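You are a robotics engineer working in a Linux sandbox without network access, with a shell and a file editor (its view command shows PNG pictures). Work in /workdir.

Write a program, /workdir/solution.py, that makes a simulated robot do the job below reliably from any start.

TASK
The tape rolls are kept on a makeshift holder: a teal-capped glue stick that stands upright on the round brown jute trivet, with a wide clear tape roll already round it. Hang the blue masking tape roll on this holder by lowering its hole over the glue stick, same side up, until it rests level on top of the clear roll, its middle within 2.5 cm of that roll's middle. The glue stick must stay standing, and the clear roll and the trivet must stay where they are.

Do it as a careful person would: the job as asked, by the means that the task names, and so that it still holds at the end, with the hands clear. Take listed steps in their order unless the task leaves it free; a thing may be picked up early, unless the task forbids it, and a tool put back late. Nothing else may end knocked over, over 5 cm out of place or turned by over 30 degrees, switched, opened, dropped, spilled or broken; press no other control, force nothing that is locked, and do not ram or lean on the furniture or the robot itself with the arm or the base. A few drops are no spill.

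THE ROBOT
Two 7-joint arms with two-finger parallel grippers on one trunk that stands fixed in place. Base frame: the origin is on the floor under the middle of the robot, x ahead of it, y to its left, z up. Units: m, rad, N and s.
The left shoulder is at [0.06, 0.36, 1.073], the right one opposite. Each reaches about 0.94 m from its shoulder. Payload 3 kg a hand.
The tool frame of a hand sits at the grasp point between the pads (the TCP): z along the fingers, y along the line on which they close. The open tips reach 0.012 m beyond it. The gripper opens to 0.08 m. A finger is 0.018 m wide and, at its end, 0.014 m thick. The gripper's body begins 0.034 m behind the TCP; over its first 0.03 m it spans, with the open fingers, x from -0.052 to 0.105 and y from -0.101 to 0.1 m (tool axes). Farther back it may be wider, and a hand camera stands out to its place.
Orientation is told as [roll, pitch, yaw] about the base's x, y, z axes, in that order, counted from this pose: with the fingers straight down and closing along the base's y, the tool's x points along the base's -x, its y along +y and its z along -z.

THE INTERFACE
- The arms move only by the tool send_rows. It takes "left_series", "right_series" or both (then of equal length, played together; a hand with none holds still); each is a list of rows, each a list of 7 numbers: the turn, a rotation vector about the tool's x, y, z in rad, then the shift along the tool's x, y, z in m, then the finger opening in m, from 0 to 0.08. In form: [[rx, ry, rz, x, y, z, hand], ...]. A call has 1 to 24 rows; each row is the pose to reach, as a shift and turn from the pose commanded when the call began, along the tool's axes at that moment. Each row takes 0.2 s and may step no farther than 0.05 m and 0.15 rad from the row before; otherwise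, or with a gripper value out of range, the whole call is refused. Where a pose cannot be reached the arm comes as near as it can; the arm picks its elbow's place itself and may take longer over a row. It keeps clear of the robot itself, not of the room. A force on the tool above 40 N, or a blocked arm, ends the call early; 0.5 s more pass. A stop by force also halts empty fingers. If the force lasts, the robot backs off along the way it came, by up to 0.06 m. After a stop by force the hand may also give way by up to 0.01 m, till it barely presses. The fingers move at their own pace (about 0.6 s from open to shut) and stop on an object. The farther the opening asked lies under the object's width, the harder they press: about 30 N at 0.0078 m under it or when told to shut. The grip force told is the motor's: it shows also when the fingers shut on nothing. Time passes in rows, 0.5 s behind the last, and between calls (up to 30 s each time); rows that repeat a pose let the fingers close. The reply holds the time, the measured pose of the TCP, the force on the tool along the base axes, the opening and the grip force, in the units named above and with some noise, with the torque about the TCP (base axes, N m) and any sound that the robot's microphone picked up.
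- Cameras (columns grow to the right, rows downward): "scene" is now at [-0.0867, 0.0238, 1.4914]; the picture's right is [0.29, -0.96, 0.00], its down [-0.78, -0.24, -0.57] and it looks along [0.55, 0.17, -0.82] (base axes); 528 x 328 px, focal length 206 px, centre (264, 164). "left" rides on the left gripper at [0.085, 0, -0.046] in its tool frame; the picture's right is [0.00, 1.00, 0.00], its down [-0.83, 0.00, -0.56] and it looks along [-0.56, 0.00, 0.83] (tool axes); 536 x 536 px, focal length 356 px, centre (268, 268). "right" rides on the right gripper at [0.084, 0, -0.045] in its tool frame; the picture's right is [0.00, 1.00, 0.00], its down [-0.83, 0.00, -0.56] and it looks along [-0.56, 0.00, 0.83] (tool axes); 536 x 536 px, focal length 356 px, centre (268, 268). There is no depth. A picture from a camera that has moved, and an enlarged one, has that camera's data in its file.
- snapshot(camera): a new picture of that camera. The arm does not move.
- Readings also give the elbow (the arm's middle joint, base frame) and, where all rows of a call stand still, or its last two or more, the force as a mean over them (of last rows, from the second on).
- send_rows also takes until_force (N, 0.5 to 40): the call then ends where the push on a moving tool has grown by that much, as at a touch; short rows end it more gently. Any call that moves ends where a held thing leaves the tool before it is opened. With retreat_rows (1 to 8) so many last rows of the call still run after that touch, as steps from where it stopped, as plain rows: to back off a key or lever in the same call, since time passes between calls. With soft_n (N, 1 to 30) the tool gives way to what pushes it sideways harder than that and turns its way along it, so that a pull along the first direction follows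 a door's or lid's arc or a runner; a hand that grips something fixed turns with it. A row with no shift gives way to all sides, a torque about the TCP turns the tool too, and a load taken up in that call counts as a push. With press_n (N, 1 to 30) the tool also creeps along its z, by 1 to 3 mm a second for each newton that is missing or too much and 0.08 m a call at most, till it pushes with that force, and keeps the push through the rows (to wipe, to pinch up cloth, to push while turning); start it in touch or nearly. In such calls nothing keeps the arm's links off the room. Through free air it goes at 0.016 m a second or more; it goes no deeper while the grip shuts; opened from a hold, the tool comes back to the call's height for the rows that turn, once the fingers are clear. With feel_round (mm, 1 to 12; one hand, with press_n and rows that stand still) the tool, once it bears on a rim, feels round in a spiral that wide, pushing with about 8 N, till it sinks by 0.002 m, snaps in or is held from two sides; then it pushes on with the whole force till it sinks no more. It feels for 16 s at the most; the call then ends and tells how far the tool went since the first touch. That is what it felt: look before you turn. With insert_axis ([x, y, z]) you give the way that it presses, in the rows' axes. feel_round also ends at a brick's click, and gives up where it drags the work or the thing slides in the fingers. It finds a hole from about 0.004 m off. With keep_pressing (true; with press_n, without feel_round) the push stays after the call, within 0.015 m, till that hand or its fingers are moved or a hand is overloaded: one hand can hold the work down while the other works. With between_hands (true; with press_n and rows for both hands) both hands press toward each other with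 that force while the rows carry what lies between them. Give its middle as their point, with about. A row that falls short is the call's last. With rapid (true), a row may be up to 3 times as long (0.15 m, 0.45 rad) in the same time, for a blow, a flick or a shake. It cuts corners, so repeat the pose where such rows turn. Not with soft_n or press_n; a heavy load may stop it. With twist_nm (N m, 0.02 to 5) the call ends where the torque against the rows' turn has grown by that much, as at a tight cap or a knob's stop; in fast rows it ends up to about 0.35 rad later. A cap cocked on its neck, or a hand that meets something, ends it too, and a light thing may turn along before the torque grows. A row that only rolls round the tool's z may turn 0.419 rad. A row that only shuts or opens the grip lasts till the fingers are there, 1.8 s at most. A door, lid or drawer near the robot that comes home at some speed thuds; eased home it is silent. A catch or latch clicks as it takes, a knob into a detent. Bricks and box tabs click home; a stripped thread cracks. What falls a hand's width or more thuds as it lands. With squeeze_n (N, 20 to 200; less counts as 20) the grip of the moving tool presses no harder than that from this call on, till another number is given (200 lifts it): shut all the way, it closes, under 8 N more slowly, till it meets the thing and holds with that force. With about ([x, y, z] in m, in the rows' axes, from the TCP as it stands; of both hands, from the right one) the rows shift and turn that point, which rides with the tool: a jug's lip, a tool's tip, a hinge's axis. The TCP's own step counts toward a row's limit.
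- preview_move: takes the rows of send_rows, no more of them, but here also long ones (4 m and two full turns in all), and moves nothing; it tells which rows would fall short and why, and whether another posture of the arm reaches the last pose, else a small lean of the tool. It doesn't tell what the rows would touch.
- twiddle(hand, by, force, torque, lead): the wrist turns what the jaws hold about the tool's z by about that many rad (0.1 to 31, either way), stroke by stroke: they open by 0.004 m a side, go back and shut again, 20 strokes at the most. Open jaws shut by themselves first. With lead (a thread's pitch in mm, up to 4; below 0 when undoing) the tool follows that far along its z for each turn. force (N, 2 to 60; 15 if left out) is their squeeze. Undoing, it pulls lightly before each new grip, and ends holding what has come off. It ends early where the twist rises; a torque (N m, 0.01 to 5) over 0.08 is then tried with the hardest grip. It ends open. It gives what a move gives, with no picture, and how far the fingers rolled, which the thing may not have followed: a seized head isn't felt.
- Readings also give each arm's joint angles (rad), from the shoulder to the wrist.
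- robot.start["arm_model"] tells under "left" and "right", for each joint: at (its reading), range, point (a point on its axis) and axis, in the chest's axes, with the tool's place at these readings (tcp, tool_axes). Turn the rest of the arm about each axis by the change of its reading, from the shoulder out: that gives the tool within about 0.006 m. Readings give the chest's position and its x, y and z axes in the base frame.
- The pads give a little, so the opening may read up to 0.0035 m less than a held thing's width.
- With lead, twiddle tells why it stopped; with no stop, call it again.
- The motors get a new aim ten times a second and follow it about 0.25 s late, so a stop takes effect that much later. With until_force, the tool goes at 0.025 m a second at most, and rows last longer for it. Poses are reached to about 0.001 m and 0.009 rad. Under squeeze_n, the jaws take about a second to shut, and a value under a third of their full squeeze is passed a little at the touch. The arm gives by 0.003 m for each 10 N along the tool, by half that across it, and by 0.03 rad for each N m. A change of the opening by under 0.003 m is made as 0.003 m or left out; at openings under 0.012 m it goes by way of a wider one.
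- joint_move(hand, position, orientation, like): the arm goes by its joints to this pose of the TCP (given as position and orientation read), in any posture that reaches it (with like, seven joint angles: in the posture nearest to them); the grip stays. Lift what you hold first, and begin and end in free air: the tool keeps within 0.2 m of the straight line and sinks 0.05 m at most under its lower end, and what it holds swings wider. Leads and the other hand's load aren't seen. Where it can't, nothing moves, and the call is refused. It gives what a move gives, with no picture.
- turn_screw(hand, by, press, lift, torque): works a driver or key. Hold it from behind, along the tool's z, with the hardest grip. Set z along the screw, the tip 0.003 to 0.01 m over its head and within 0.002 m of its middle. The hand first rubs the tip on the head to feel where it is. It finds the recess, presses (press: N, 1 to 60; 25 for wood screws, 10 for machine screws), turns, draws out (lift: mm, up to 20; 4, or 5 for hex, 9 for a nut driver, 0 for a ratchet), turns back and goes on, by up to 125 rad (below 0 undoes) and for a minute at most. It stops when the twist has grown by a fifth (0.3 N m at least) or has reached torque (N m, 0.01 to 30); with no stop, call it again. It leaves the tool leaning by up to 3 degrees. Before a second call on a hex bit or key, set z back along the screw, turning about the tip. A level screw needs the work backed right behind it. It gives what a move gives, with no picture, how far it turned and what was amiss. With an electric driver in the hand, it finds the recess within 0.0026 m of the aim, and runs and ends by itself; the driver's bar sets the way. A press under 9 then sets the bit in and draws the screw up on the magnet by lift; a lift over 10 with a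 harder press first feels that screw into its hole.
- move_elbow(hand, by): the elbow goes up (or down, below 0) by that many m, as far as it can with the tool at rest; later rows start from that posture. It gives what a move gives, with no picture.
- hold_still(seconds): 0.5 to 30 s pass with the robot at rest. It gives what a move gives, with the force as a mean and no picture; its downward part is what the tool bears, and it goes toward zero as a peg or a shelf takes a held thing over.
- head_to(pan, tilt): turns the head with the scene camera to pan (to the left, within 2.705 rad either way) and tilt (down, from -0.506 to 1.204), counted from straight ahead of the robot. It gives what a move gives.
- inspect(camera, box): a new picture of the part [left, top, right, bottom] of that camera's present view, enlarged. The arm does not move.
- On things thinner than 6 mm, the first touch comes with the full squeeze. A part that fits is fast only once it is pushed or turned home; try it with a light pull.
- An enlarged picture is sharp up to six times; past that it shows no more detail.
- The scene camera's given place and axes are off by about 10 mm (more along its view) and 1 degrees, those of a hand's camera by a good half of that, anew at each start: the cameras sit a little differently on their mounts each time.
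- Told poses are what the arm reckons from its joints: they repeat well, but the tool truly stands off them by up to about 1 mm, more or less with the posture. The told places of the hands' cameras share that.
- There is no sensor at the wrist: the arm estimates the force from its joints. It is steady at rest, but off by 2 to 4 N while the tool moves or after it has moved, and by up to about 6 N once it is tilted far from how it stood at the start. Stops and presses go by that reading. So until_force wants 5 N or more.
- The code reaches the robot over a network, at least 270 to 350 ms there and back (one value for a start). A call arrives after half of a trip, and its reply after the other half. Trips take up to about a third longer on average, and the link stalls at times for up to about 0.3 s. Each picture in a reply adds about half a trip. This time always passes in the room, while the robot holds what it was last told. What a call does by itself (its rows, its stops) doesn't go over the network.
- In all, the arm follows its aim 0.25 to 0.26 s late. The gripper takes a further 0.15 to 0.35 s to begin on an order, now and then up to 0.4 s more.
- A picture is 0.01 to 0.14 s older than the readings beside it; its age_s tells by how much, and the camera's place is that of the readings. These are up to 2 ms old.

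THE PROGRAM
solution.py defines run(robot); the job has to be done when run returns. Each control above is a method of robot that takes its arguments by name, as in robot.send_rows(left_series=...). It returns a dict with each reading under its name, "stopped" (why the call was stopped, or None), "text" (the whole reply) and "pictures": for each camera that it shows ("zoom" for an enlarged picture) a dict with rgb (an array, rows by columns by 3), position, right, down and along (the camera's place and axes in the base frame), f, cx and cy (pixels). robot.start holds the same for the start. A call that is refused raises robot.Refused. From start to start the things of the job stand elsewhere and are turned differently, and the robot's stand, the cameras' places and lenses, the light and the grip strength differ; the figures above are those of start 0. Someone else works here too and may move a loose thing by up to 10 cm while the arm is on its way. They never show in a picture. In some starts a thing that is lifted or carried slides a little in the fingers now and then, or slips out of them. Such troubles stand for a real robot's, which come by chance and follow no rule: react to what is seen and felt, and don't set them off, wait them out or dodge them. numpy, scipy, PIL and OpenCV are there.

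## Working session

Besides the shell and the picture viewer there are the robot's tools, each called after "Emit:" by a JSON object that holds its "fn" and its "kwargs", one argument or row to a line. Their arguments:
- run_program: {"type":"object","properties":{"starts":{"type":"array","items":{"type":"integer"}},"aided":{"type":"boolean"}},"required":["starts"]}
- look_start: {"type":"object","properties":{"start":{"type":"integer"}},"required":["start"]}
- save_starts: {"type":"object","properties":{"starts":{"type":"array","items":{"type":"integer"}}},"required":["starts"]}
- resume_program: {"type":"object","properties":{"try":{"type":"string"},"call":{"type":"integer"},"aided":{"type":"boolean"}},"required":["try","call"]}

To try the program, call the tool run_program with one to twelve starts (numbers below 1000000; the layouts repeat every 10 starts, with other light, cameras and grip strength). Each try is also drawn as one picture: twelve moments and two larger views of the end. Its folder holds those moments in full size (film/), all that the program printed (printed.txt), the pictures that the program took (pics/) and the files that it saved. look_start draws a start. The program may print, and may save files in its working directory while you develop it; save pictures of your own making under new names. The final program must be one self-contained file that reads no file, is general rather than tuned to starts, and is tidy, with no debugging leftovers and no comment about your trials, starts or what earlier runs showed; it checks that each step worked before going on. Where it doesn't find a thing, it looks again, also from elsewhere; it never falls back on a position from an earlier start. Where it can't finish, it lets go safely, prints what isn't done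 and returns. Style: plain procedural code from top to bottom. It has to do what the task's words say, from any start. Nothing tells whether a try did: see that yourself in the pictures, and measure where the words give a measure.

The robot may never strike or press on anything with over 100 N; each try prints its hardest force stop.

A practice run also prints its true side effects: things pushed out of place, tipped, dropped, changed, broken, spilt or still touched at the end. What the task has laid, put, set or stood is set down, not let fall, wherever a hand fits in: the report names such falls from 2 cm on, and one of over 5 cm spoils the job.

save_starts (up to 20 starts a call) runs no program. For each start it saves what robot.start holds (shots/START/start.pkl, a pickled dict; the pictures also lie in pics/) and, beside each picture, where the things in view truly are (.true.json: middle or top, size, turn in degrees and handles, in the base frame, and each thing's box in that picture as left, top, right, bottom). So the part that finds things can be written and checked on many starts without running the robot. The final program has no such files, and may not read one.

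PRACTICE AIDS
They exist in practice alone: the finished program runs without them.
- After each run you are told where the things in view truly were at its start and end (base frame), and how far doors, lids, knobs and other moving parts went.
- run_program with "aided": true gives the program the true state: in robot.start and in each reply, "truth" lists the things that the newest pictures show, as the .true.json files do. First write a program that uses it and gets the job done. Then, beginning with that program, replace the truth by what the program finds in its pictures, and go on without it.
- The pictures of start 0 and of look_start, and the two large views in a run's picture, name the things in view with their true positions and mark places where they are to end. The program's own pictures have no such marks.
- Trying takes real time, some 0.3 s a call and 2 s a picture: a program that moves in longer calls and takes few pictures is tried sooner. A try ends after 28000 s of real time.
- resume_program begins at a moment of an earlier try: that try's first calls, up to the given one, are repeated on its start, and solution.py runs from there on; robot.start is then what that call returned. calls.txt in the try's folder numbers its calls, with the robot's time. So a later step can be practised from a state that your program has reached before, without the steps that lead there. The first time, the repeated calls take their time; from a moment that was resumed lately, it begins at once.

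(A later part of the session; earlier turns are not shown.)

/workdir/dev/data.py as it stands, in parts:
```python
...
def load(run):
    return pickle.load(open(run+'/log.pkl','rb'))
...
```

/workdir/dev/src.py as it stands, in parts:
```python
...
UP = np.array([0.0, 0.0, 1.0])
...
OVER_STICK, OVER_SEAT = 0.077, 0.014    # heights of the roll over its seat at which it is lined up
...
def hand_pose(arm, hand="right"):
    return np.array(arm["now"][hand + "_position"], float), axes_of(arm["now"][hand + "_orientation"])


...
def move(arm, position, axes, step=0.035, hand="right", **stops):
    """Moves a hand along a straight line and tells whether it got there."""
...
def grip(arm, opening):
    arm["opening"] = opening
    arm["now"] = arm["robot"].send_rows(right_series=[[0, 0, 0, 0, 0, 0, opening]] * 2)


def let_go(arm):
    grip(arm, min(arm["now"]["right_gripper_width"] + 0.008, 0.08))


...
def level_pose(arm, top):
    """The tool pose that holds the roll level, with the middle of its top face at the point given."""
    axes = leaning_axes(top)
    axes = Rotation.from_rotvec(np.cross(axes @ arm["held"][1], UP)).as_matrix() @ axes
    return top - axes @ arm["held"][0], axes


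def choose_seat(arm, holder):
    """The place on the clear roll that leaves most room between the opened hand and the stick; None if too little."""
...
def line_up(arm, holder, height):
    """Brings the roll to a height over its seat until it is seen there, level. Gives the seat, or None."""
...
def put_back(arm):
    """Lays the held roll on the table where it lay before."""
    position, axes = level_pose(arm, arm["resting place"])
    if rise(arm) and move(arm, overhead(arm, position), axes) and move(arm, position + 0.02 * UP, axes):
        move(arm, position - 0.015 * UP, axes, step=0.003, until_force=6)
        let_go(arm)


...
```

```bash
cd /workdir; for s in 1 11; do echo "--- $s"; sed -n '/=====/,$p' runs/010_start$s/trace.txt | grep -v -e '^in_reach' -e '^look' -e see_mat -e hangs_well -e cap_in_place| cut -c1-170 | awk '/pick_up/{print;exit}{print}' | tail -n +6; done
```

```text
--- 1
see_mount -> [-0.0039, 0.0039, -0.0025, 0.0002, -0.0004, -0.0022]
see_holder -> {cap=[0.8277, 0.0507, 0.8619] rim=[0.8287, 0.0504, 0.8109] trivet=[0.829, 0.0496, 0.7609] table=0.7579}
move -> True goal [0.64, -0.06, 1.02] t=45.2 at [0.6402, -0.0604, 1.0203] w=0.08 F=[-1.2, 3.0, -0.8] 
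see_roll -> ([0.9841, -0.1419, 0.7846] [0.0004, 0.0155, 0.9999])
move -> True goal [0.9059, -0.1642, 0.9146] t=49.3 at [0.9052, -0.1631, 0.915] w=0.08 F=[-2.8, 2.2, -1.8] 
see_roll -> ([0.9825, -0.142, 0.7833] [0.0044, 0.0174, 0.9998])
choose_grasp -> None
move -> True goal [0.8871, -0.1466, 0.9079] t=59.5 at [0.8877, -0.1463, 0.9079] w=0.0118 F=[-1.0, 1.3, -1.8] 
move -> True goal [0.9327, -0.1466, 0.8053] t=61.2 at [0.9329, -0.1475, 0.8068] w=0.0118 F=[-2.7, 1.5, -1.7] 
move -> False goal [0.9327, -0.1466, 0.7903] t=63.1 at [0.9324, -0.1459, 0.7994] w=0.0118 F=[-2.9, 1.4, -2.0] stopped in row 5 (right hand): the force on the tool changed
move -> True goal [0.9324, -0.1459, 0.7954] t=64.4 at [0.9333, -0.147, 0.7991] w=0.0118 F=[-1.5, 2.2, 3.7] 
move -> True goal [0.8835, -0.1516, 0.7991] t=66.2 at [0.8836, -0.1508, 0.799] w=0.0118 F=[1.2, 2.3, 2.2] 
draw_nearer -> None
move -> True goal [0.8836, -0.1508, 0.9079] t=68.4 at [0.8841, -0.1515, 0.9036] w=0.0118 F=[-3.9, 3.0, -3.1] 
move -> True goal [0.7125, -0.0128, 0.9319] t=70.7 at [0.7119, -0.0133, 0.9324] w=0.0118 F=[-0.5, 3.0, -1.8] 
move -> True goal [0.9042, -0.1643, 0.9133] t=73.8 at [0.9037, -0.1641, 0.9132] w=0.0118 F=[-3.3, 3.0, -1.9] 
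see_roll -> ([0.9344, -0.1462, 0.7834] [0.0035, 0.019, 0.9998])
move -> True goal [0.8563, -0.1691, 0.9134] t=76.1 at [0.8578, -0.1688, 0.9133] w=0.0118 F=[-1.3, 3.1, -0.8] 
see_roll -> ([0.9341, -0.1456, 0.7833] [0.0063, 0.0143, 0.9999])
choose_grasp -> ([0.9367, -0.1927, 0.7791]  0.0400)
move -> True goal [0.8877, -0.1927, 0.9079] t=79.2 at [0.8866, -0.1923, 0.9077] w=0.0398 F=[-1.1, 4.0, -1.3] 
move -> True goal [0.9196, -0.1927, 0.8241] t=80.8 at [0.9196, -0.1932, 0.8236] w=0.0398 F=[-0.9, 1.7, -1.8] 
see_roll -> ([0.9344, -0.145, 0.7829] [0.0015, 0.0159, 0.9999])
move -> True goal [0.9367, -0.1927, 0.7791] t=84.2 at [0.9368, -0.1921, 0.7801] w=0.0398 F=[-1.7, 2.7, -0.9] 
grip -> None goal 0.0000 t=85.9 at [0.9367, -0.1919, 0.7799] w=0.0194 F=[-1.7, 2.8, -0.5] 
move -> True goal [0.8877, -0.1919, 0.7949] t=87.7 at [0.8885, -0.1925, 0.7942] w=0.0194 F=[-2.6, 1.5, -2.0] 
move -> True goal [0.8877, -0.1919, 0.9079] t=89.8 at [0.8868, -0.1923, 0.9086] w=0.0194 F=[-1.5, 2.9, -3.5] 
see_roll -> ([0.8836, -0.145, 0.9113] [-0.0038, 0.0203, 0.9998])
see_held -> ([0.8836, -0.145, 0.9113] [-0.0038, 0.0203, 0.9998])([0.0035, -0.0473, -0.0013] [0.7021, -0.0057, -0.712])
pick_up -> True
--- 11
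see_mount -> [-0.0004, 0.0016, -0.0094, 0.0, 0.0001, 0.0095]
see_holder -> {cap=[0.8297, 0.0497, 0.8657] rim=[0.8308, 0.0501, 0.8147] trivet=[0.8315, 0.0507, 0.7647] table=0.7617}
move -> True goal [0.64, -0.06, 1.02] t=43.3 at [0.6408, -0.0595, 1.0191] w=0.08 F=[0.2, -0.3, 0.2] 
see_roll -> ([0.9856, -0.1394, 0.7863] [-0.0066, -0.0058, 1.0])
move -> True goal [0.9074, -0.1618, 0.9163] t=46.6 at [0.9068, -0.1633, 0.9171] w=0.08 F=[-0.8, 0.5, 1.7] 
see_roll -> ([0.9852, -0.1397, 0.7859] [-0.0075, -0.0041, 1.0])
choose_grasp -> None
move -> True goal [0.8882, -0.1443, 0.9117] t=55.8 at [0.8876, -0.1436, 0.9114] w=0.012 F=[0.9, 0.3, 0.9] 
move -> True goal [0.9354, -0.1443, 0.8079] t=58.1 at [0.9356, -0.1449, 0.8074] w=0.012 F=[-0.2, -0.2, 0.4] 
move -> False goal [0.9354, -0.1443, 0.7929] t=59.7 at [0.9321, -0.1357, 0.8001] w=0.012 F=[-1.0, -0.9, 4.2] stopped in row 4 (right hand): the force on the tool changed 
move -> False goal [0.9321, -0.1357, 0.7961] t=60.9 at [0.936, -0.1447, 0.8003] w=0.0118 F=[0.4, 2.0, 4.8] 
move -> True goal [0.8862, -0.1494, 0.8003] t=62.8 at [0.8862, -0.1486, 0.7962] w=0.012 F=[2.0, 0.1, -0.1] 
draw_nearer -> None
move -> True goal [0.8862, -0.1486, 0.9117] t=65.0 at [0.8861, -0.1494, 0.9113] w=0.012 F=[-0.6, -0.2, 0.6] 
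move -> True goal [0.7144, -0.0136, 0.9357] t=67.2 at [0.7152, -0.0132, 0.9362] w=0.012 F=[0.4, 0.1, 0.4] 
move -> True goal [0.907, -0.1621, 0.9159] t=70.0 at [0.907, -0.1607, 0.9156] w=0.012 F=[-0.9, 0.6, 1.1] 
see_roll -> ([0.9815, -0.1452, 0.7857] [-0.0044, -0.0024, 1.0])
choose_grasp -> None
move -> True goal [0.8875, -0.1496, 0.9117] t=78.9 at [0.8882, -0.1489, 0.911] w=0.012 F=[-0.1, 0.4, 0.5] 
move -> True goal [0.9317, -0.1496, 0.8077] t=80.5 at [0.932, -0.1504, 0.8084] w=0.012 F=[-1.5, 1.0, -0.2] 
move -> False goal [0.9317, -0.1496, 0.7927] t=82.3 at [0.9318, -0.1502, 0.8] w=0.012 F=[-0.1, -0.4, 1.8] stopped in row 5 (right hand): the force on the tool changed by 
move -> True goal [0.9318, -0.1502, 0.796] t=83.4 at [0.9324, -0.1496, 0.8002] w=0.012 F=[0.2, -0.1, 5.3] 
move -> True goal [0.8826, -0.154, 0.8002] t=85.2 at [0.8824, -0.1549, 0.8002] w=0.012 F=[0.7, 0.3, 4.3] 
draw_nearer -> None
move -> True goal [0.8824, -0.1549, 0.9117] t=87.2 at [0.8824, -0.1546, 0.9081] w=0.012 F=[0.7, 1.0, -1.0] 
move -> True goal [0.7146, -0.0137, 0.9357] t=89.5 at [0.7151, -0.0151, 0.9346] w=0.012 F=[0.1, 0.4, 1.1] 
move -> True goal [0.9032, -0.1672, 0.9157] t=92.6 at [0.903, -0.1658, 0.9169] w=0.012 F=[0.4, 1.1, 0.0] 
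see_roll -> ([0.932, -0.1496, 0.7853] [-0.0155, -0.0033, 0.9999])
move -> True goal [0.8538, -0.1723, 0.9153] t=94.4 at [0.8539, -0.1718, 0.9159] w=0.012 F=[1.6, 0.0, -0.7] 
see_roll -> ([0.9321, -0.1497, 0.7859] [-0.0062, -0.0045, 1.0])
choose_grasp -> ([0.9346, -0.1966, 0.7808]  0.0400)
move -> True goal [0.8878, -0.1966, 0.9117] t=97.3 at [0.888, -0.1971, 0.9109] w=0.04 F=[0.4, 0.5, 0.2] 
move -> True goal [0.9182, -0.1966, 0.8266] t=98.8 at [0.9179, -0.1967, 0.8276] w=0.04 F=[0.4, 0.4, -0.1] 
see_roll -> ([0.9317, -0.1499, 0.7855] [-0.0099, -0.0023, 0.9999])
move -> True goal [0.9346, -0.1966, 0.7808] t=102.3 at [0.9355, -0.1971, 0.7808] w=0.04 F=[-1.0, 0.8, 1.4] 
grip -> None goal 0.0000 t=103.9 at [0.9355, -0.1971, 0.7807] w=0.0188 F=[-0.3, 0.5, 1.8] 
move -> True goal [0.8878, -0.1971, 0.7957] t=105.5 at [0.8869, -0.1967, 0.7954] w=0.0188 F=[1.7, 0.9, -1.7] 
move -> True goal [0.8878, -0.1971, 0.9117] t=107.5 at [0.8877, -0.1971, 0.9108] w=0.0188 F=[0.7, 1.2, -1.8] 
see_roll -> ([0.8842, -0.1509, 0.9156] [-0.016, 0.0004, 0.9999])
see_held -> ([0.8842, -0.1509, 0.9156] [-0.016, 0.0004, 0.9999])([0.0038, -0.0464, -0.0025] [0.7005, -0.0089, -0.7136])
pick_up -> True
```

```bash
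cd /workdir; python3 - <<'E'
p='/workdir/dev/src.py'; s=open(p).read()
s=s.replace('''        move(arm, position - 0.015 * UP, axes, step=0.003, until_force=6)
        let_go(arm)
''','''        for _ in range(3):
            move(arm, position - 0.015 * UP, axes, step=0.003, until_force=6)
            if hand_pose(arm)[0][2] < position[2] + 0.005:
                break
        let_go(arm)
''')
open(p,'w').write(s)
E
cat > dev/prelude3.py <<'E'


# ---- practice harness: forces the recovery paths; the case is chosen by the layout
_real = run; _put = put_on_holder; _case = {}
def put_on_holder(arm, holder):
    k = _case['k']; _case['n'] += 1
    if k == 'giveup': 
        line_up(arm, holder, OVER_STICK); raise RuntimeError('a forced failure')
    if _case['n'] > 1: return _put(arm, holder)
    if k == 'putback':
        line_up(arm, holder, OVER_STICK); line_up(arm, holder, OVER_SEAT); return False
    if k == 'dropover':
        line_up(arm, holder, OVER_STICK)
    if k == 'dropnear':
        seat = choose_seat(arm, holder); move(arm, *level_pose(arm, seat + OVER_STICK * UP + [0, -0.10, 0]))
    if k == 'droplow':
        line_up(arm, holder, OVER_STICK); seat = choose_seat(arm, holder)
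        move(arm, *level_pose(arm, seat + 0.04 * UP + [0, -0.01, 0]))
    grip(arm, 0.026); grip(arm, 0.0)
    return _put(arm, holder)
def run(robot):
    import os, re
    p = robot.start['right_position']
    table = {CASES}
    key = min(table, key=lambda q: np.linalg.norm(np.array(q) - p))
    _case.update(k=table[key], n=0); print('case', _case['k'])
    _real(robot)
E
python3 - <<'E'
import pickle,glob
for s in range(10):
    try: print(s, pickle.load(open(f'/workdir/shots/{s}/start.pkl','rb'))['right_position'])
    except Exception as e: print(s,e)
E
```

```text
0 [0.4816, -0.2178, 1.0393]
1 [0.5676, -0.2391, 1.0673]
2 [0.6319, -0.2552, 1.0228]
3 [0.6352, -0.2861, 0.9612]
4 [0.6087, -0.2777, 0.9809]
5 [0.5379, -0.2357, 1.0147]
6 [0.5198, -0.1992, 0.9746]
7 [0.5295, -0.2956, 1.0096]
8 [0.5233, -0.1776, 1.0252]
9 [0.6069, -0.233, 1.0619]
```

```bash
cd /workdir; sed -i "s/{CASES}/{(0.4816,-0.2178,1.0393):'giveup',(0.5676,-0.2391,1.0673):'putback',(0.6352,-0.2861,0.9612):'dropover',(0.6087,-0.2777,0.9809):'dropnear',(0.5379,-0.2357,1.0147):'droplow'}/" dev/prelude3.py; cat dev/src.py dev/trace.py dev/prelude3.py > solution.py; python3 -c "import ast;ast.parse(open('solution.py').read())"
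```

```text
(no output)
```

Emit:
{"fn": "run_program", "kwargs": {
  "starts": [0,1,3,4,5],
  "aided": true
}}

```text
start 0: the program ran to its end; ended at 46 s after 26 calls; force stops 0; side effects: none; picture: runs/011_start0/film.png
truly, at the start (base frame, m): masking tape middle [0.762, -0.107, 0.772], turned 154.0 degrees; wide tape roll middle [0.78, 0.1, 0.79], turned -90.0 degrees; glue stick cap middle [0.78, 0.1, 0.849], turned -90.0 degrees; glue stick middle [0.78, 0.1, 0.808], turned -90.0 degrees; round jute trivet middle [0.78, 0.1, 0.763], turned -90.0 degrees
truly, at the end (base frame, m): masking tape middle [0.763, -0.108, 0.772], turned 156.0 degrees; wide tape roll middle [0.78, 0.1, 0.79], turned -90.0 degrees; glue stick cap middle [0.78, 0.1, 0.849], turned -90.0 degrees; glue stick middle [0.78, 0.1, 0.808], turned -90.0 degrees; round jute trivet middle [0.78, 0.1, 0.763], turned -90.0 degrees; wood chip middle [0.96, -0.02, 0.838], turned -115.0 degrees
case giveup
Not done: the blue roll is not seen to hang on the holder, for a forced failure.

start 1: the program ran to its end; ended at 90 s after 55 calls; force stops 0; side effects: none; picture: runs/011_start1/film.png
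truly, at the start (base frame, m): masking tape middle [0.882, -0.151, 0.772], turned 151.0 degrees; wide tape roll middle [0.83, 0.05, 0.79], turned -90.0 degrees; glue stick cap middle [0.83, 0.05, 0.849], turned -90.0 degrees; glue stick middle [0.83, 0.05, 0.808], turned -90.0 degrees; round jute trivet middle [0.83, 0.05, 0.763], turned -90.0 degrees; pen stand with a star middle [1.009, 0.292, 0.802], turned -114.0 degrees
truly, at the end (base frame, m): masking tape middle [0.829, 0.041, 0.825], turned 168.0 degrees; wide tape roll middle [0.83, 0.05, 0.79], turned -90.0 degrees; glue stick cap middle [0.83, 0.05, 0.849], turned -90.0 degrees; glue stick middle [0.83, 0.05, 0.808], turned -90.0 degrees; round jute trivet middle [0.83, 0.05, 0.763], turned -90.0 degrees
case putback
Done: the blue roll rests level on the clear roll, round the standing glue stick.

start 3: the program ran to its end; ended at 48 s after 33 calls; force stops 0; side effects: masking tape was dropped, not set down; picture: runs/011_start3/film.png
truly, at the start (base frame, m): masking tape middle [0.769, -0.158, 0.772], turned -131.0 degrees; wide tape roll middle [0.73, 0.05, 0.79], turned -90.0 degrees; white tape liner middle [0.935, -0.343, 0.832], its own corners [[0.941, -0.319, 0.831], [0.899, -0.392, 0.829], [0.918, -0.377, 0.831], [0.977, -0.305, 0.838]], 100% lying open; glue stick cap middle [0.73, 0.05, 0.849], turned -90.0 degrees; white tape liner middle [0.971, -0.31, 0.835], its own corners [[0.941, -0.272, 0.835], [0.991, -0.351, 0.83], [1.0, -0.346, 0.834], [0.964, -0.285, 0.84]], 100% lying open; glue stick middle [0.73, 0.05, 0.808], turned -90.0 degrees; white tape liner middle [0.987, -0.268, 0.839], its own corners [[0.986, -0.234, 0.838], [0.97,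 -0.296, 0.837], [0.992, -0.279, 0.838], [0.992, -0.232, 0.838]], 100% lying open; white tape liner middle [0.988, -0.344, 0.831], its own corners [[0.984, -0.336, 0.831], [0.966, -0.362, 0.831], [1.015, -0.342, 0.832], [1.016, -0.332, 0.83]], 100% lying open; craft stick middle [0.995, -0.291, 0.831], turned -40.0 degrees; bead middle [0.987, -0.387, 0.835], turned -140.0 degrees; craft stick middle [1.002, -0.241, 0.838], turned -81.0 degrees; craft stick middle [1.005, -0.252, 0.84], turned -168.0 degrees; bead box lid middle [1.006, -0.381, 0.857], turned to -0.0 degrees (shut 0.0, open 150.0); round jute trivet middle [0.73, 0.05, 0.763], turned -90.0 degrees; bead middle [1.01, -0.354, 0.835], turned -140.0 degrees; clear bead box middle [1.006, -0.381, 0.842], turned -140.0 degrees
truly, at the end (base frame, m): masking tape middle [0.727, 0.042, 0.825], turned -115.0 degrees; wide tape roll middle [0.73, 0.05, 0.79], turned -90.0 degrees; glue stick cap middle [0.73, 0.05, 0.849], turned -90.0 degrees; glue stick middle [0.73, 0.05, 0.808], turned -90.0 degrees; round jute trivet middle [0.73, 0.05, 0.763], turned -90.0 degrees; wood chip middle [0.91, -0.07, 0.838], turned -115.0 degrees; wood chip middle [1.0, -0.11, 0.838], turned -15.0 degrees; green turf mat middle [1.028, -0.037, 0.833], turned -90.0 degrees; striped stick panel middle [1.045, -0.012, 0.93], turned -86.0 degrees; craft stick middle [1.01, -0.164, 0.842], turned -132.0 degrees; stick house frame middle [1.045, -0.012, 0.915], turned -86.0 degrees; craft stick middle [1.035, -0.138, 0.838], turned -131.0 degrees
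truly, parts that move: bead box lid turns from 0 (shut) to 150 (open) degrees: -0 at the start, -0 to -0 on the way, -0 at the end
case dropover
Done: the blue roll rests level on the clear roll, round the standing glue stick.

start 4: the program ran to its end; ended at 75 s after 50 calls; force stops 0; side effects: none; picture: runs/011_start4/film.png
truly, at the start (base frame, m): masking tape middle [0.764, -0.144, 0.772], turned 74.0 degrees; wide tape roll middle [0.78, 0.1, 0.79], turned -90.0 degrees; glue stick cap middle [0.78, 0.1, 0.849], turned -90.0 degrees; glue stick middle [0.78, 0.1, 0.808], turned -90.0 degrees; round jute trivet middle [0.78, 0.1, 0.763], turned -90.0 degrees; white tape liner middle [0.985, -0.293, 0.832], its own corners [[0.991, -0.269, 0.831], [0.949, -0.342, 0.829], [0.968, -0.327, 0.831], [1.027, -0.255, 0.838]], 100% lying open; white tape liner middle [1.021, -0.26, 0.835], its own corners [[0.991, -0.222, 0.835], [1.041, -0.301, 0.83], [1.05, -0.296, 0.834], [1.015, -0.235, 0.84]], 100% lying open
truly, at the end (base frame, m): masking tape middle [0.78, 0.092, 0.825], turned 98.0 degrees; wide tape roll middle [0.78, 0.1, 0.79], turned -90.0 degrees; glue stick cap middle [0.78, 0.1, 0.849], turned -90.0 degrees; glue stick middle [0.78, 0.1, 0.808], turned -90.0 degrees; round jute trivet middle [0.78, 0.1, 0.763], turned -90.0 degrees; wood chip middle [0.96, -0.02, 0.838], turned -115.0 degrees
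case dropnear
Done: the blue roll rests level on the clear roll, round the standing glue stick.

start 5: the program ran to its end; ended at 62 s after 40 calls; force stops 0; side effects: masking tape tipped; picture: runs/011_start5/film.png
truly, at the start (base frame, m): masking tape middle [0.717, -0.14, 0.772], turned 138.0 degrees; wide tape roll middle [0.78, 0.1, 0.79], turned -90.0 degrees; glue stick cap middle [0.78, 0.1, 0.849], turned -90.0 degrees; glue stick middle [0.78, 0.1, 0.808], turned -90.0 degrees; round jute trivet middle [0.78, 0.1, 0.763], turned -90.0 degrees; pen stand with a star middle [0.959, 0.342, 0.802], turned -114.0 degrees
truly, at the end (base frame, m): masking tape middle [0.771, 0.067, 0.814], turned 157.0 degrees; wide tape roll middle [0.78, 0.1, 0.79], turned -90.0 degrees; glue stick cap middle [0.763, 0.064, 0.844], turned -76.0 degrees; glue stick middle [0.77, 0.082, 0.809], turned -76.0 degrees; round jute trivet middle [0.78, 0.1, 0.763], turned -90.0 degrees; wood chip middle [0.96, -0.02, 0.838], turned -115.0 degrees
case droplow
Not done: the blue roll is not seen to hang on the holder, for the glue stick is not seen standing in the clear roll on the trivet.
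```

```bash
cd /workdir; cut -c1-230 runs/011_start5/trace.txt | sed -n '/pick_up/,$p' | head -70
```

```text
pick_up -> True
choose_seat -> [0.7797, 0.0909, 0.8394]
move -> True goal [0.7962, 0.0481, 0.9107] t=33.2 at [0.7958, 0.0482, 0.9106] w=0.0182 F=[-3.1, -1.5, -2.2] 
look ->  #6
see_roll -> ([0.7792, 0.0912, 0.9167] [-0.0028, -0.0012, 1.0])
see_held -> ([0.7792, 0.0912, 0.9167] [-0.0028, -0.0012, 1.0])([0.0059, -0.0461, -0.0024] [0.6961, -0.0065, -0.7179])
cap_in_place -> True[0.7809, 0.0988, 0.8654]
choose_seat -> [0.7805, 0.0908, 0.8394]
line_up -> [0.7805, 0.0908, 0.8394]
choose_seat -> [0.7805, 0.0908, 0.8394]
move -> True goal [0.7965, 0.0375, 0.8733] t=35.4 at [0.7957, 0.038, 0.8738] w=0.0182 F=[-2.4, -0.1, -1.4] 
grip -> None goal 0.0260 t=37.2 at [0.7959, 0.0372, 0.8739] w=0.0262 F=[-2.4, 0.0, -1.0] 
grip -> None goal 0.0000 t=38.7 at [0.7958, 0.0372, 0.8737] w=0.0 F=[-2.4, 0.0, -1.0] 
choose_seat -> [0.7805, 0.0908, 0.8394]
move -> True goal [0.7969, 0.0477, 0.9103] t=40.1 at [0.7973, 0.0479, 0.9106] w=0.0 F=[-1.3, 0.2, -3.4] 
look ->  #7
see_held -> None([0.0059, -0.0461, -0.0024] [0.6961, -0.0065, -0.7179])
line_up -> None
put_on_holder -> False
move -> True goal [0.6709, 0.0268, 0.9354] t=42.4 at [0.672, 0.0263, 0.9351] w=0.0 F=[-0.6, -0.8, -1.0] 
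look ->  #8
cap_in_place -> False[0.7809, 0.0988, 0.8654]
move -> True goal [0.6915, -0.0187, 0.9354] t=44.3 at [0.6903, -0.0177, 0.9357] w=0.0 F=[-1.6, -0.7, -1.4] 
look ->  #9
cap_in_place -> False[0.7809, 0.0988, 0.8654]
move -> True goal [0.64, -0.06, 1.02] t=46.8 at [0.6392, -0.0608, 1.0208] w=0.0 F=[-1.6, -0.6, -1.7] 
look ->  #10
see_holder -> None
move -> True goal [0.64, -0.26, 1.04] t=49.8 at [0.64, -0.2601, 1.0392] w=0.0 F=[-3.1, -0.8, -0.5] 
look ->  #11
see_holder -> None
move -> True goal [0.62, 0.12, 1.04] t=53.6 at [0.6215, 0.1207, 1.0382] w=0.0 F=[-2.3, -2.2, -1.7] 
look ->  #12
see_holder -> None
move -> True goal [0.52, -0.06, 1.04] t=56.4 at [0.5208, -0.0609, 1.0413] w=0.0 F=[-2.5, -0.6, -1.5] 
look ->  #13
see_holder -> None
move -> True goal [0.72, -0.1, 1.1] t=59.2 at [0.719, -0.0999, 1.1012] w=0.0 F=[-2.4, -0.5, -1.5] 
look ->  #14
see_holder -> None
move -> True goal [0.64, -0.06, 1.02] t=61.9 at [0.6401, -0.0594, 1.0184] w=0.0 F=[-1.7, -1.1, -1.0] 
```

```bash
cd /workdir; cut -c1-230 runs/011_start4/trace.txt | sed -n '/pick_up/,$p' | head -40
```

```text
pick_up -> True
choose_seat -> [0.7815, 0.0913, 0.8381]
move -> True goal [0.7967, -0.0526, 0.9264] t=32.5 at [0.797, -0.0515, 0.925] w=0.0154 F=[1.1, 0.0, -1.5] 
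grip -> None goal 0.0260 t=33.9 at [0.7971, -0.0523, 0.9254] w=0.0264 F=[0.9, 0.2, -0.5] 
grip -> None goal 0.0000 t=35.7 at [0.7971, -0.0523, 0.9253] w=0.0 F=[1.0, 0.1, -0.6] 
choose_seat -> [0.7815, 0.0913, 0.8381]
move -> True goal [0.8013, 0.0492, 0.9264] t=37.8 at [0.8009, 0.0496, 0.9258] w=0.0 F=[-0.4, 1.2, -0.3] 
look ->  #6
see_held -> None([-0.0086, -0.0467, 0.0059] [0.767, 0.0198, -0.6414])
line_up -> None
put_on_holder -> False
move -> True goal [0.6689, 0.0277, 0.9341] t=40.2 at [0.6688, 0.0268, 0.9353] w=0.0 F=[1.5, 1.1, 1.5] 
look ->  #7
cap_in_place -> True[0.7785, 0.1001, 0.8641]
move -> True goal [0.6873, -0.1713, 0.9152] t=42.8 at [0.687, -0.1704, 0.9153] w=0.0 F=[1.2, 0.5, 0.9] 
look ->  #8
see_mat -> inf
see_roll -> ([0.7781, -0.0046, 0.7886] [-0.0072, -0.0716, 0.9974])
move -> True goal [0.7069, -0.044, 0.9186] t=45.2 at [0.7081, -0.045, 0.9176] w=0.0 F=[0.0, 1.2, 0.6] 
look ->  #9
see_mat -> 0.9399
see_roll -> ([0.7783, -0.0051, 0.7893] [-0.0007, -0.0721, 0.9974])
hangs_well -> False
in_reach -> True
choose_grasp -> ([0.791, -0.0499, 0.7811]  0.0400)
move -> True goal [0.791, -0.0499, 0.9101] t=48.0 at [0.7906, -0.0491, 0.9107] w=0.04 F=[1.9, 1.7, 1.2] 
move -> True goal [0.791, -0.0499, 0.8263] t=49.5 at [0.7914, -0.0506, 0.826] w=0.04 F=[1.1, 0.8, -0.8] 
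look ->  #10
see_roll -> ([0.778, -0.0047, 0.7889] [-0.011, -0.0687, 0.9976])
move -> True goal [0.791, -0.0499, 0.7811] t=52.8 at [0.7913, -0.0495, 0.7818] w=0.04 F=[0.4, 1.0, 0.7] 
grip -> None goal 0.0000 t=54.5 at [0.7914, -0.0496, 0.7819] w=0.017 F=[0.7, 0.9, 0.8] 
move -> True goal [0.7914, -0.0496, 0.9101] t=56.7 at [0.791, -0.05, 0.9099] w=0.017 F=[0.8, 1.7, -0.9] 
look ->  #11
see_roll -> ([0.7789, -0.0061, 0.9169] [-0.0009, -0.0712, 0.9975])
see_held -> ([0.7789, -0.0061, 0.9169] [-0.0009, -0.0712, 0.9975])([0.0041, -0.0459, -0.0009] [0.7053, -0.0075, -0.7089])
pick_up -> True
choose_seat -> [0.7799, 0.0912, 0.8381]
move -> True goal [0.7965, 0.0484, 0.9113] t=59.0 at [0.7972, 0.0479, 0.9104] w=0.0167 F=[1.5, 0.4, -0.6] 
look ->  #12
see_roll -> ([0.7802, 0.0911, 0.9137] [-0.0134, 0.0158, 0.9998])
```

```bash
cd /workdir; cp dev/src.py solution.py; awk 'length>120{print FILENAME": "FNR}' solution.py; python3 -m pyflakes solution.py 2>&1 | head; python3 - <<'E'
import ast,re
s=open('/workdir/solution.py').read(); t=ast.parse(s)
names=[]
for n in t.body:
    if isinstance(n,ast.FunctionDef): names.append(n.name)
    if isinstance(n,ast.Assign):
        names+= [x.id for x in ast.walk(n.targets[0]) if isinstance(x,ast.Name)]
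    if isinstance(n,(ast.Import,ast.ImportFrom)): names+=[a.asname or a.name for a in n.names]
print('used once:',[n for n in names if len(re.findall(r'\b'+n+r'\b',s))<2]); print(len(s.splitlines()),'lines; truth' ,'truth' in s,'open(' in s)
E
```

```text
python3.13: No module named pyflakes
used once: ['run']
638 lines; truth False False
```

Emit:
{"fn": "run_program", "kwargs": {
  "starts": [23,24,25,26,27,28,29,30,31,32]
}}

```text
start 23: the program ran to its end; ended at 64 s after 43 calls; force stops 0; side effects: none; picture: runs/012_start23/film.png
truly, at the start (base frame, m): masking tape middle [0.769, -0.158, 0.772], turned -131.0 degrees; wide tape roll middle [0.73, 0.05, 0.79], turned -90.0 degrees; glue stick cap middle [0.73, 0.05, 0.849], turned -90.0 degrees; glue stick middle [0.73, 0.05, 0.808], turned -90.0 degrees; round jute trivet middle [0.73, 0.05, 0.763], turned -90.0 degrees; pen stand with a star middle [0.909, 0.292, 0.802], turned -114.0 degrees
truly, at the end (base frame, m): masking tape middle [0.729, 0.041, 0.825], turned -110.0 degrees; wide tape roll middle [0.73, 0.05, 0.79], turned -90.0 degrees; glue stick cap middle [0.73, 0.05, 0.849], turned -90.0 degrees; glue stick middle [0.73, 0.05, 0.808], turned -90.0 degrees; round jute trivet middle [0.73, 0.05, 0.763], turned -90.0 degrees; wood chip middle [0.91, -0.07, 0.838], turned -115.0 degrees; wood chip middle [1.0, -0.11, 0.838], turned -15.0 degrees; green turf mat middle [1.028, -0.037, 0.833], turned -90.0 degrees; striped stick panel middle [1.045, -0.012, 0.93], turned -86.0 degrees; craft stick middle [1.01, -0.164, 0.842], turned -132.0 degrees; stick house frame middle [1.045, -0.012, 0.915], turned -86.0 degrees; craft stick middle [1.035,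 -0.138, 0.838], turned -131.0 degrees; craft stick middle [1.002, -0.241, 0.838], turned -81.0 degrees
Done: the blue roll rests level on the clear roll, round the standing glue stick.

start 24: the program ran to its end; ended at 65 s after 43 calls; force stops 0; side effects: none; picture: runs/012_start24/film.png
truly, at the start (base frame, m): masking tape middle [0.764, -0.144, 0.772], turned 74.0 degrees; wide tape roll middle [0.78, 0.1, 0.79], turned -90.0 degrees; glue stick cap middle [0.78, 0.1, 0.849], turned -90.0 degrees; glue stick middle [0.78, 0.1, 0.808], turned -90.0 degrees; round jute trivet middle [0.78, 0.1, 0.763], turned -90.0 degrees
truly, at the end (base frame, m): masking tape middle [0.781, 0.091, 0.825], turned 91.0 degrees; wide tape roll middle [0.78, 0.1, 0.79], turned -90.0 degrees; glue stick cap middle [0.78, 0.1, 0.849], turned -90.0 degrees; glue stick middle [0.78, 0.1, 0.808], turned -90.0 degrees; round jute trivet middle [0.78, 0.1, 0.763], turned -90.0 degrees; wood chip middle [0.96, -0.02, 0.838], turned -115.0 degrees
truly, parts that move: bead box lid turns from 0 (shut) to 150 (open) degrees: -0 at the start, -0 to -0 on the way, -0 at the end
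Done: the blue roll rests level on the clear roll, round the standing glue stick.

start 25: the program ran to its end; ended at 78 s after 53 calls; force stops 0; side effects: none; picture: runs/012_start25/film.png
truly, at the start (base frame, m): masking tape middle [0.717, -0.14, 0.772], turned 138.0 degrees; wide tape roll middle [0.78, 0.1, 0.79], turned -90.0 degrees; glue stick cap middle [0.78, 0.1, 0.849], turned -90.0 degrees; glue stick middle [0.78, 0.1, 0.808], turned -90.0 degrees; round jute trivet middle [0.78, 0.1, 0.763], turned -90.0 degrees
truly, at the end (base frame, m): masking tape middle [0.781, 0.092, 0.825], turned 150.0 degrees; wide tape roll middle [0.78, 0.1, 0.79], turned -90.0 degrees; glue stick cap middle [0.78, 0.1, 0.849], turned -90.0 degrees; glue stick middle [0.78, 0.1, 0.808], turned -90.0 degrees; round jute trivet middle [0.78, 0.1, 0.763], turned -90.0 degrees; wood chip middle [0.96, -0.02, 0.838], turned -115.0 degrees
Done: the blue roll rests level on the clear roll, round the standing glue stick.

start 26: the program ran to its end; ended at 46 s after 31 calls; force stops 0; side effects: none; picture: runs/012_start26/film.png
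truly, at the start (base frame, m): masking tape middle [0.704, -0.073, 0.772], turned -116.0 degrees; wide tape roll middle [0.73, 0.15, 0.79], turned -90.0 degrees; glue stick cap middle [0.73, 0.15, 0.849], turned -90.0 degrees; glue stick middle [0.73, 0.15, 0.808], turned -90.0 degrees; white tape liner middle [0.935, -0.243, 0.832], its own corners [[0.941, -0.219, 0.831], [0.899, -0.291, 0.829], [0.918, -0.277, 0.831], [0.977, -0.205, 0.838]], 100% lying open; round jute trivet middle [0.73, 0.15, 0.763], turned -90.0 degrees; white tape liner middle [0.971, -0.209, 0.835], its own corners [[0.941, -0.172, 0.835], [0.991, -0.251, 0.83], [1.0, -0.246, 0.834], [0.965, -0.185, 0.84]], 100% lying open; white tape liner middle [0.988, -0.244, 0.831], its own corners [[0.985, -0.236, 0.831], [0.966, -0.262, 0.831], [1.015, -0.242, 0.832], [1.017, -0.231, 0.83]], 100% lying open; bead box lid middle [1.006, -0.281, 0.857], turned to -0.0 degrees (shut 0.0, open 150.0); clear bead box middle [1.006, -0.281, 0.842], turned -140.0 degrees; white tape liner middle [0.987, -0.168, 0.839], its own corners [[0.986, -0.133, 0.838], [0.97, -0.196, 0.837], [0.992, -0.179, 0.838], [0.992, -0.132, 0.838]], 100% lying open; craft stick middle [0.995, -0.191, 0.831], turned -40.0 degrees; tape board middle [0.7, -0.64, 0.761], turned -90.0 degrees; craft stick middle [1.005, -0.152, 0.84], turned -168.0 degrees; craft stick middle [1.002, -0.141, 0.838], turned -81.0 degrees; white tape liner middle [1.025, -0.241, 0.831], its own corners [[1.0, -0.228, 0.83], [1.002, -0.234, 0.832], [1.042, -0.264, 0.831], [1.032, -0.234, 0.83]], 100% lying open
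truly, at the end (base frame, m): masking tape middle [0.73, 0.143, 0.825], turned -104.0 degrees; wide tape roll middle [0.73, 0.15, 0.79], turned -90.0 degrees; glue stick cap middle [0.73, 0.15, 0.849], turned -90.0 degrees; glue stick middle [0.73, 0.15, 0.808], turned -90.0 degrees; wood chip middle [0.91, 0.03, 0.838], turned -115.0 degrees; round jute trivet middle [0.73, 0.15, 0.763], turned -90.0 degrees; white tape liner middle [0.935, -0.243, 0.832], its own corners [[0.941, -0.219, 0.831], [0.899, -0.291, 0.829], [0.918, -0.277, 0.831], [0.977, -0.205, 0.838]], 100% lying open; white tape liner middle [0.987, -0.168, 0.839], its own corners [[0.986, -0.133, 0.838], [0.97, -0.196, 0.837], [0.992, -0.179, 0.838], [0.992, -0.132, 0.838]], 100% lying open; white tape liner middle [0.971, -0.209, 0.835], its own corners [[0.941, -0.172, 0.835], [0.991, -0.251, 0.83], [1.0, -0.246, 0.834], [0.965, -0.185, 0.84]], 100% lying open; craft stick middle [1.01, -0.064, 0.842], turned -132.0 degrees; craft stick middle [1.002, -0.141, 0.838], turned -81.0 degrees; craft stick middle [1.005, -0.152, 0.84], turned -168.0 degrees; craft stick middle [0.995, -0.191, 0.831], turned -40.0 degrees; craft stick middle [1.018, -0.143, 0.837], turned -81.0 degrees; half stick middle [1.027, -0.122, 0.841], turned -124.0 degrees; craft stick middle [1.018, -0.163, 0.837], turned -137.0 degrees
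truly, parts that move: bead box lid turns from 0 (shut) to 150 (open) degrees: -0 at the start, -0 to -0 on the way, -0 at the end
Done: the blue roll rests level on the clear roll, round the standing glue stick.

start 27: the program ran to its end; ended at 50 s after 31 calls; force stops 0; side effects: none; picture: runs/012_start27/film.png
truly, at the start (base frame, m): masking tape middle [0.78, -0.127, 0.772], turned 169.0 degrees; wide tape roll middle [0.73, 0.1, 0.79], turned -90.0 degrees; glue stick cap middle [0.73, 0.1, 0.849], turned -90.0 degrees; glue stick middle [0.73, 0.1, 0.808], turned -90.0 degrees; round jute trivet middle [0.73, 0.1, 0.763], turned -90.0 degrees; white tape liner middle [0.935, -0.293, 0.832], its own corners [[0.941, -0.269, 0.831], [0.899, -0.341, 0.829], [0.918, -0.327, 0.831], [0.977, -0.255, 0.838]], 100% lying open; pen stand with a star middle [0.909, 0.342, 0.802], turned -114.0 degrees; white tape liner middle [0.971, -0.259, 0.835], its own corners [[0.941, -0.222, 0.835], [0.991, -0.301, 0.83], [1.0, -0.296, 0.834], [0.965, -0.235, 0.84]], 100% lying open; square stick pot middle [0.974, 0.238, 0.783], turned -133.0 degrees; white tape liner middle [0.988, -0.294, 0.831], its own corners [[0.985, -0.286, 0.831], [0.966, -0.312, 0.831], [1.015, -0.292, 0.832], [1.017, -0.281, 0.83]], 100% lying open; braided stick pot middle [1.003, 0.393, 0.887], turned -90.0 degrees; white tape liner middle [0.987, -0.218, 0.839], its own corners [[0.986, -0.183, 0.838], [0.97, -0.246, 0.837], [0.992, -0.229, 0.838], [0.992, -0.182, 0.838]], 100% lying open; striped stick panel middle [1.045, 0.038, 0.93], turned -85.0 degrees
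truly, at the end (base frame, m): masking tape middle [0.731, 0.091, 0.825], turned -176.0 degrees; wide tape roll middle [0.73, 0.1, 0.79], turned -90.0 degrees; glue stick cap middle [0.73, 0.1, 0.849], turned -90.0 degrees; glue stick middle [0.73, 0.1, 0.808], turned -90.0 degrees; round jute trivet middle [0.73, 0.1, 0.763], turned -90.0 degrees; wood chip middle [0.91, -0.02, 0.838], turned -115.0 degrees; craft stick middle [1.01, -0.114, 0.842], turned -132.0 degrees; green turf mat middle [1.028, 0.013, 0.833], turned -90.0 degrees; craft stick middle [1.002, -0.191, 0.838], turned -81.0 degrees; striped stick panel middle [1.045, 0.038, 0.93], turned -85.0 degrees; stick house frame middle [1.045, 0.038, 0.915], turned -85.0 degrees; craft stick middle [1.018, -0.193, 0.837], turned -81.0 degrees; half stick middle [1.027, -0.172, 0.841], turned -124.0 degrees
Done: the blue roll rests level on the clear roll, round the standing glue stick.

start 28: the program ran to its end; ended at 57 s after 42 calls; force stops 0; side effects: none; picture: runs/012_start28/film.png
truly, at the start (base frame, m): masking tape middle [0.667, -0.102, 0.772], turned -81.0 degrees; wide tape roll middle [0.78, 0.1, 0.79], turned -90.0 degrees; glue stick cap middle [0.78, 0.1, 0.849], turned -90.0 degrees; glue stick middle [0.78, 0.1, 0.808], turned -90.0 degrees; round jute trivet middle [0.78, 0.1, 0.763], turned -90.0 degrees
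truly, at the end (base frame, m): masking tape middle [0.781, 0.09, 0.825], turned -81.0 degrees; wide tape roll middle [0.78, 0.1, 0.79], turned -90.0 degrees; glue stick cap middle [0.78, 0.1, 0.849], turned -90.0 degrees; glue stick middle [0.78, 0.1, 0.808], turned -90.0 degrees; round jute trivet middle [0.78, 0.1, 0.763], turned -90.0 degrees; wood chip middle [0.96, -0.02, 0.838], turned -115.0 degrees
Done: the blue roll rests level on the clear roll, round the standing glue stick.

start 29: the program ran to its end; ended at 65 s after 42 calls; force stops 0; side effects: none; picture: runs/012_start29/film.png
truly, at the start (base frame, m): masking tape middle [0.784, -0.121, 0.772], turned 108.0 degrees; wide tape roll middle [0.73, 0.1, 0.79], turned -90.0 degrees; glue stick cap middle [0.73, 0.1, 0.849], turned -90.0 degrees; glue stick middle [0.73, 0.1, 0.808], turned -90.0 degrees; round jute trivet middle [0.73, 0.1, 0.763], turned -90.0 degrees; pen stand with a star middle [0.909, 0.342, 0.802], turned -114.0 degrees
truly, at the end (base frame, m): masking tape middle [0.73, 0.092, 0.825], turned 119.0 degrees; wide tape roll middle [0.73, 0.1, 0.79], turned -90.0 degrees; glue stick cap middle [0.73, 0.1, 0.849], turned -90.0 degrees; glue stick middle [0.73, 0.1, 0.808], turned -90.0 degrees; round jute trivet middle [0.73, 0.1, 0.763], turned -90.0 degrees; wood chip middle [0.91, -0.02, 0.838], turned -115.0 degrees; craft stick middle [1.01, -0.114, 0.842], turned -132.0 degrees; white tape liner middle [0.987, -0.218, 0.839], its own corners [[0.986, -0.184, 0.838], [0.97, -0.246, 0.837], [0.992, -0.229, 0.838], [0.992, -0.182, 0.838]], 100% lying open; green turf mat middle [1.028, 0.013, 0.833], turned -90.0 degrees; craft stick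 middle [1.002, -0.191, 0.838], turned -81.0 degrees; striped stick panel middle [1.045, 0.038, 0.93], turned -86.0 degrees; craft stick middle [1.035, -0.088, 0.838], turned -131.0 degrees; stick house frame middle [1.045, 0.038, 0.915], turned -86.0 degrees; craft stick middle [1.018, -0.193, 0.837], turned -81.0 degrees; craft stick middle [0.995, -0.241, 0.831], turned -40.0 degrees; half stick middle [1.027, -0.172, 0.841], turned -124.0 degrees
Done: the blue roll rests level on the clear roll, round the standing glue stick.

start 30: the program ran to its end; ended at 48 s after 31 calls; force stops 0; side effects: none; picture: runs/012_start30/film.png
truly, at the start (base frame, m): masking tape middle [0.762, -0.107, 0.772], turned 154.0 degrees; wide tape roll middle [0.78, 0.1, 0.79], turned -90.0 degrees; glue stick cap middle [0.78, 0.1, 0.849], turned -90.0 degrees; glue stick middle [0.78, 0.1, 0.808], turned -90.0 degrees; round jute trivet middle [0.78, 0.1, 0.763], turned -90.0 degrees
truly, at the end (base frame, m): masking tape middle [0.779, 0.09, 0.825], turned 168.0 degrees; wide tape roll middle [0.78, 0.1, 0.79], turned -90.0 degrees; glue stick cap middle [0.78, 0.1, 0.849], turned -90.0 degrees; glue stick middle [0.78, 0.1, 0.808], turned -90.0 degrees; round jute trivet middle [0.78, 0.1, 0.763], turned -90.0 degrees; wood chip middle [0.96, -0.02, 0.838], turned -115.0 degrees
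Done: the blue roll rests level on the clear roll, round the standing glue stick.

start 31: the program ran to its end; ended at 103 s after 67 calls; force stops 0; side effects: masking tape tipped; picture: runs/012_start31/film.png
truly, at the start (base frame, m): masking tape middle [0.882, -0.151, 0.772], turned 151.0 degrees; wide tape roll middle [0.83, 0.05, 0.79], turned -90.0 degrees; glue stick cap middle [0.83, 0.05, 0.849], turned -90.0 degrees; glue stick middle [0.83, 0.05, 0.808], turned -90.0 degrees; round jute trivet middle [0.83, 0.05, 0.763], turned -90.0 degrees
truly, at the end (base frame, m): masking tape middle [0.829, 0.041, 0.825], turned 139.0 degrees; wide tape roll middle [0.83, 0.05, 0.79], turned -90.0 degrees; glue stick cap middle [0.83, 0.05, 0.849], turned -90.0 degrees; glue stick middle [0.83, 0.05, 0.808], turned -90.0 degrees; round jute trivet middle [0.83, 0.05, 0.763], turned -90.0 degrees
Done: the blue roll rests level on the clear roll, round the standing glue stick.

start 32: the program ran to its end; ended at 52 s after 31 calls; force stops 0; side effects: none; picture: runs/012_start32/film.png
truly, at the start (base frame, m): masking tape middle [0.802, -0.114, 0.772], turned 129.0 degrees; wide tape roll middle [0.78, 0.1, 0.79], turned -90.0 degrees; glue stick cap middle [0.78, 0.1, 0.849], turned -90.0 degrees; glue stick middle [0.78, 0.1, 0.808], turned -90.0 degrees; round jute trivet middle [0.78, 0.1, 0.763], turned -90.0 degrees
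truly, at the end (base frame, m): masking tape middle [0.78, 0.092, 0.825], turned 143.0 degrees; wide tape roll middle [0.78, 0.1, 0.79], turned -90.0 degrees; glue stick cap middle [0.78, 0.1, 0.849], turned -90.0 degrees; glue stick middle [0.78, 0.1, 0.808], turned -90.0 degrees; round jute trivet middle [0.78, 0.1, 0.763], turned -90.0 degrees; wood chip middle [0.96, -0.02, 0.838], turned -115.0 degrees
Done: the blue roll rests level on the clear roll, round the standing glue stick.
```

```bash
cd /workdir; cut -c1-200 runs/012_start31/calls.txt; ls runs/012_start31/pics
```

```text
1 2.3 s send_rows
2 7.9 s send_rows
3 10.2 s send_rows
4 10.5 s snapshot
5 12.5 s send_rows
6 12.8 s snapshot
7 15.1 s send_rows
8 15.4 s snapshot
9 17.8 s send_rows
10 18.1 s snapshot
11 18.8 s preview_move
12 20.4 s send_rows
13 21.8 s send_rows
14 22.1 s snapshot
15 24.9 s send_rows
16 26.5 s send_rows
17 28.8 s send_rows
18 29.1 s snapshot
19 31.1 s send_rows
20 33.3 s send_rows
21 33.6 s snapshot
22 35.8 s send_rows
23 36.1 s snapshot
24 38.6 s send_rows
25 38.9 s snapshot
26 39.6 s preview_move
27 41.0 s send_rows
28 42.4 s send_rows
29 42.7 s snapshot
30 46.3 s send_rows
31 48.1 s send_rows
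32 50.5 s send_rows
33 50.8 s snapshot
34 53.9 s send_rows
35 54.2 s snapshot
36 56.8 s send_rows
37 57.1 s snapshot
38 59.6 s send_rows
39 62.0 s send_rows
40 64.8 s send_rows
41 66.4 s send_rows
42 68.7 s send_rows
43 71.0 s send_rows
44 71.2 s snapshot
45 73.5 s send_rows
46 73.8 s snapshot
47 74.5 s preview_move
48 76.0 s send_rows
49 77.8 s send_rows
50 78.1 s snapshot
51 80.9 s send_rows
52 82.7 s send_rows
53 85.0 s send_rows
54 85.3 s snapshot
55 88.4 s send_rows
56 88.7 s snapshot
57 90.5 s send_rows
58 90.8 s snapshot
59 93.6 s send_rows
60 93.9 s snapshot
61 95.7 s send_rows
62 97.3 s send_rows
63 99.1 s send_rows
64 99.4 s snapshot
65 100.9 s send_rows
66 101.2 s snapshot
67 103.2 s send_rows
000_left.json
000_left.png
000_right.json
000_right.png
000_scene.json
000_scene.png
005_right.json
005_right.png
007_right.json
007_right.png
010_right.json
010_right.png
012_right.json
012_right.png
017_right.json
017_right.png
022_right.json
022_right.png
026_right.json
026_right.png
028_right.json
028_right.png
031_right.json
031_right.png
035_right.json
035_right.png
040_right.json
040_right.png
043_right.json
043_right.png
045_right.json
045_right.png
055_right.json
055_right.png
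057_right.json
057_right.png
062_right.json
062_right.png
067_right.json
067_right.png
070_right.json
070_right.png
072_right.json
072_right.png
075_right.json
075_right.png
080_right.json
080_right.png
082_right.json
082_right.png
```

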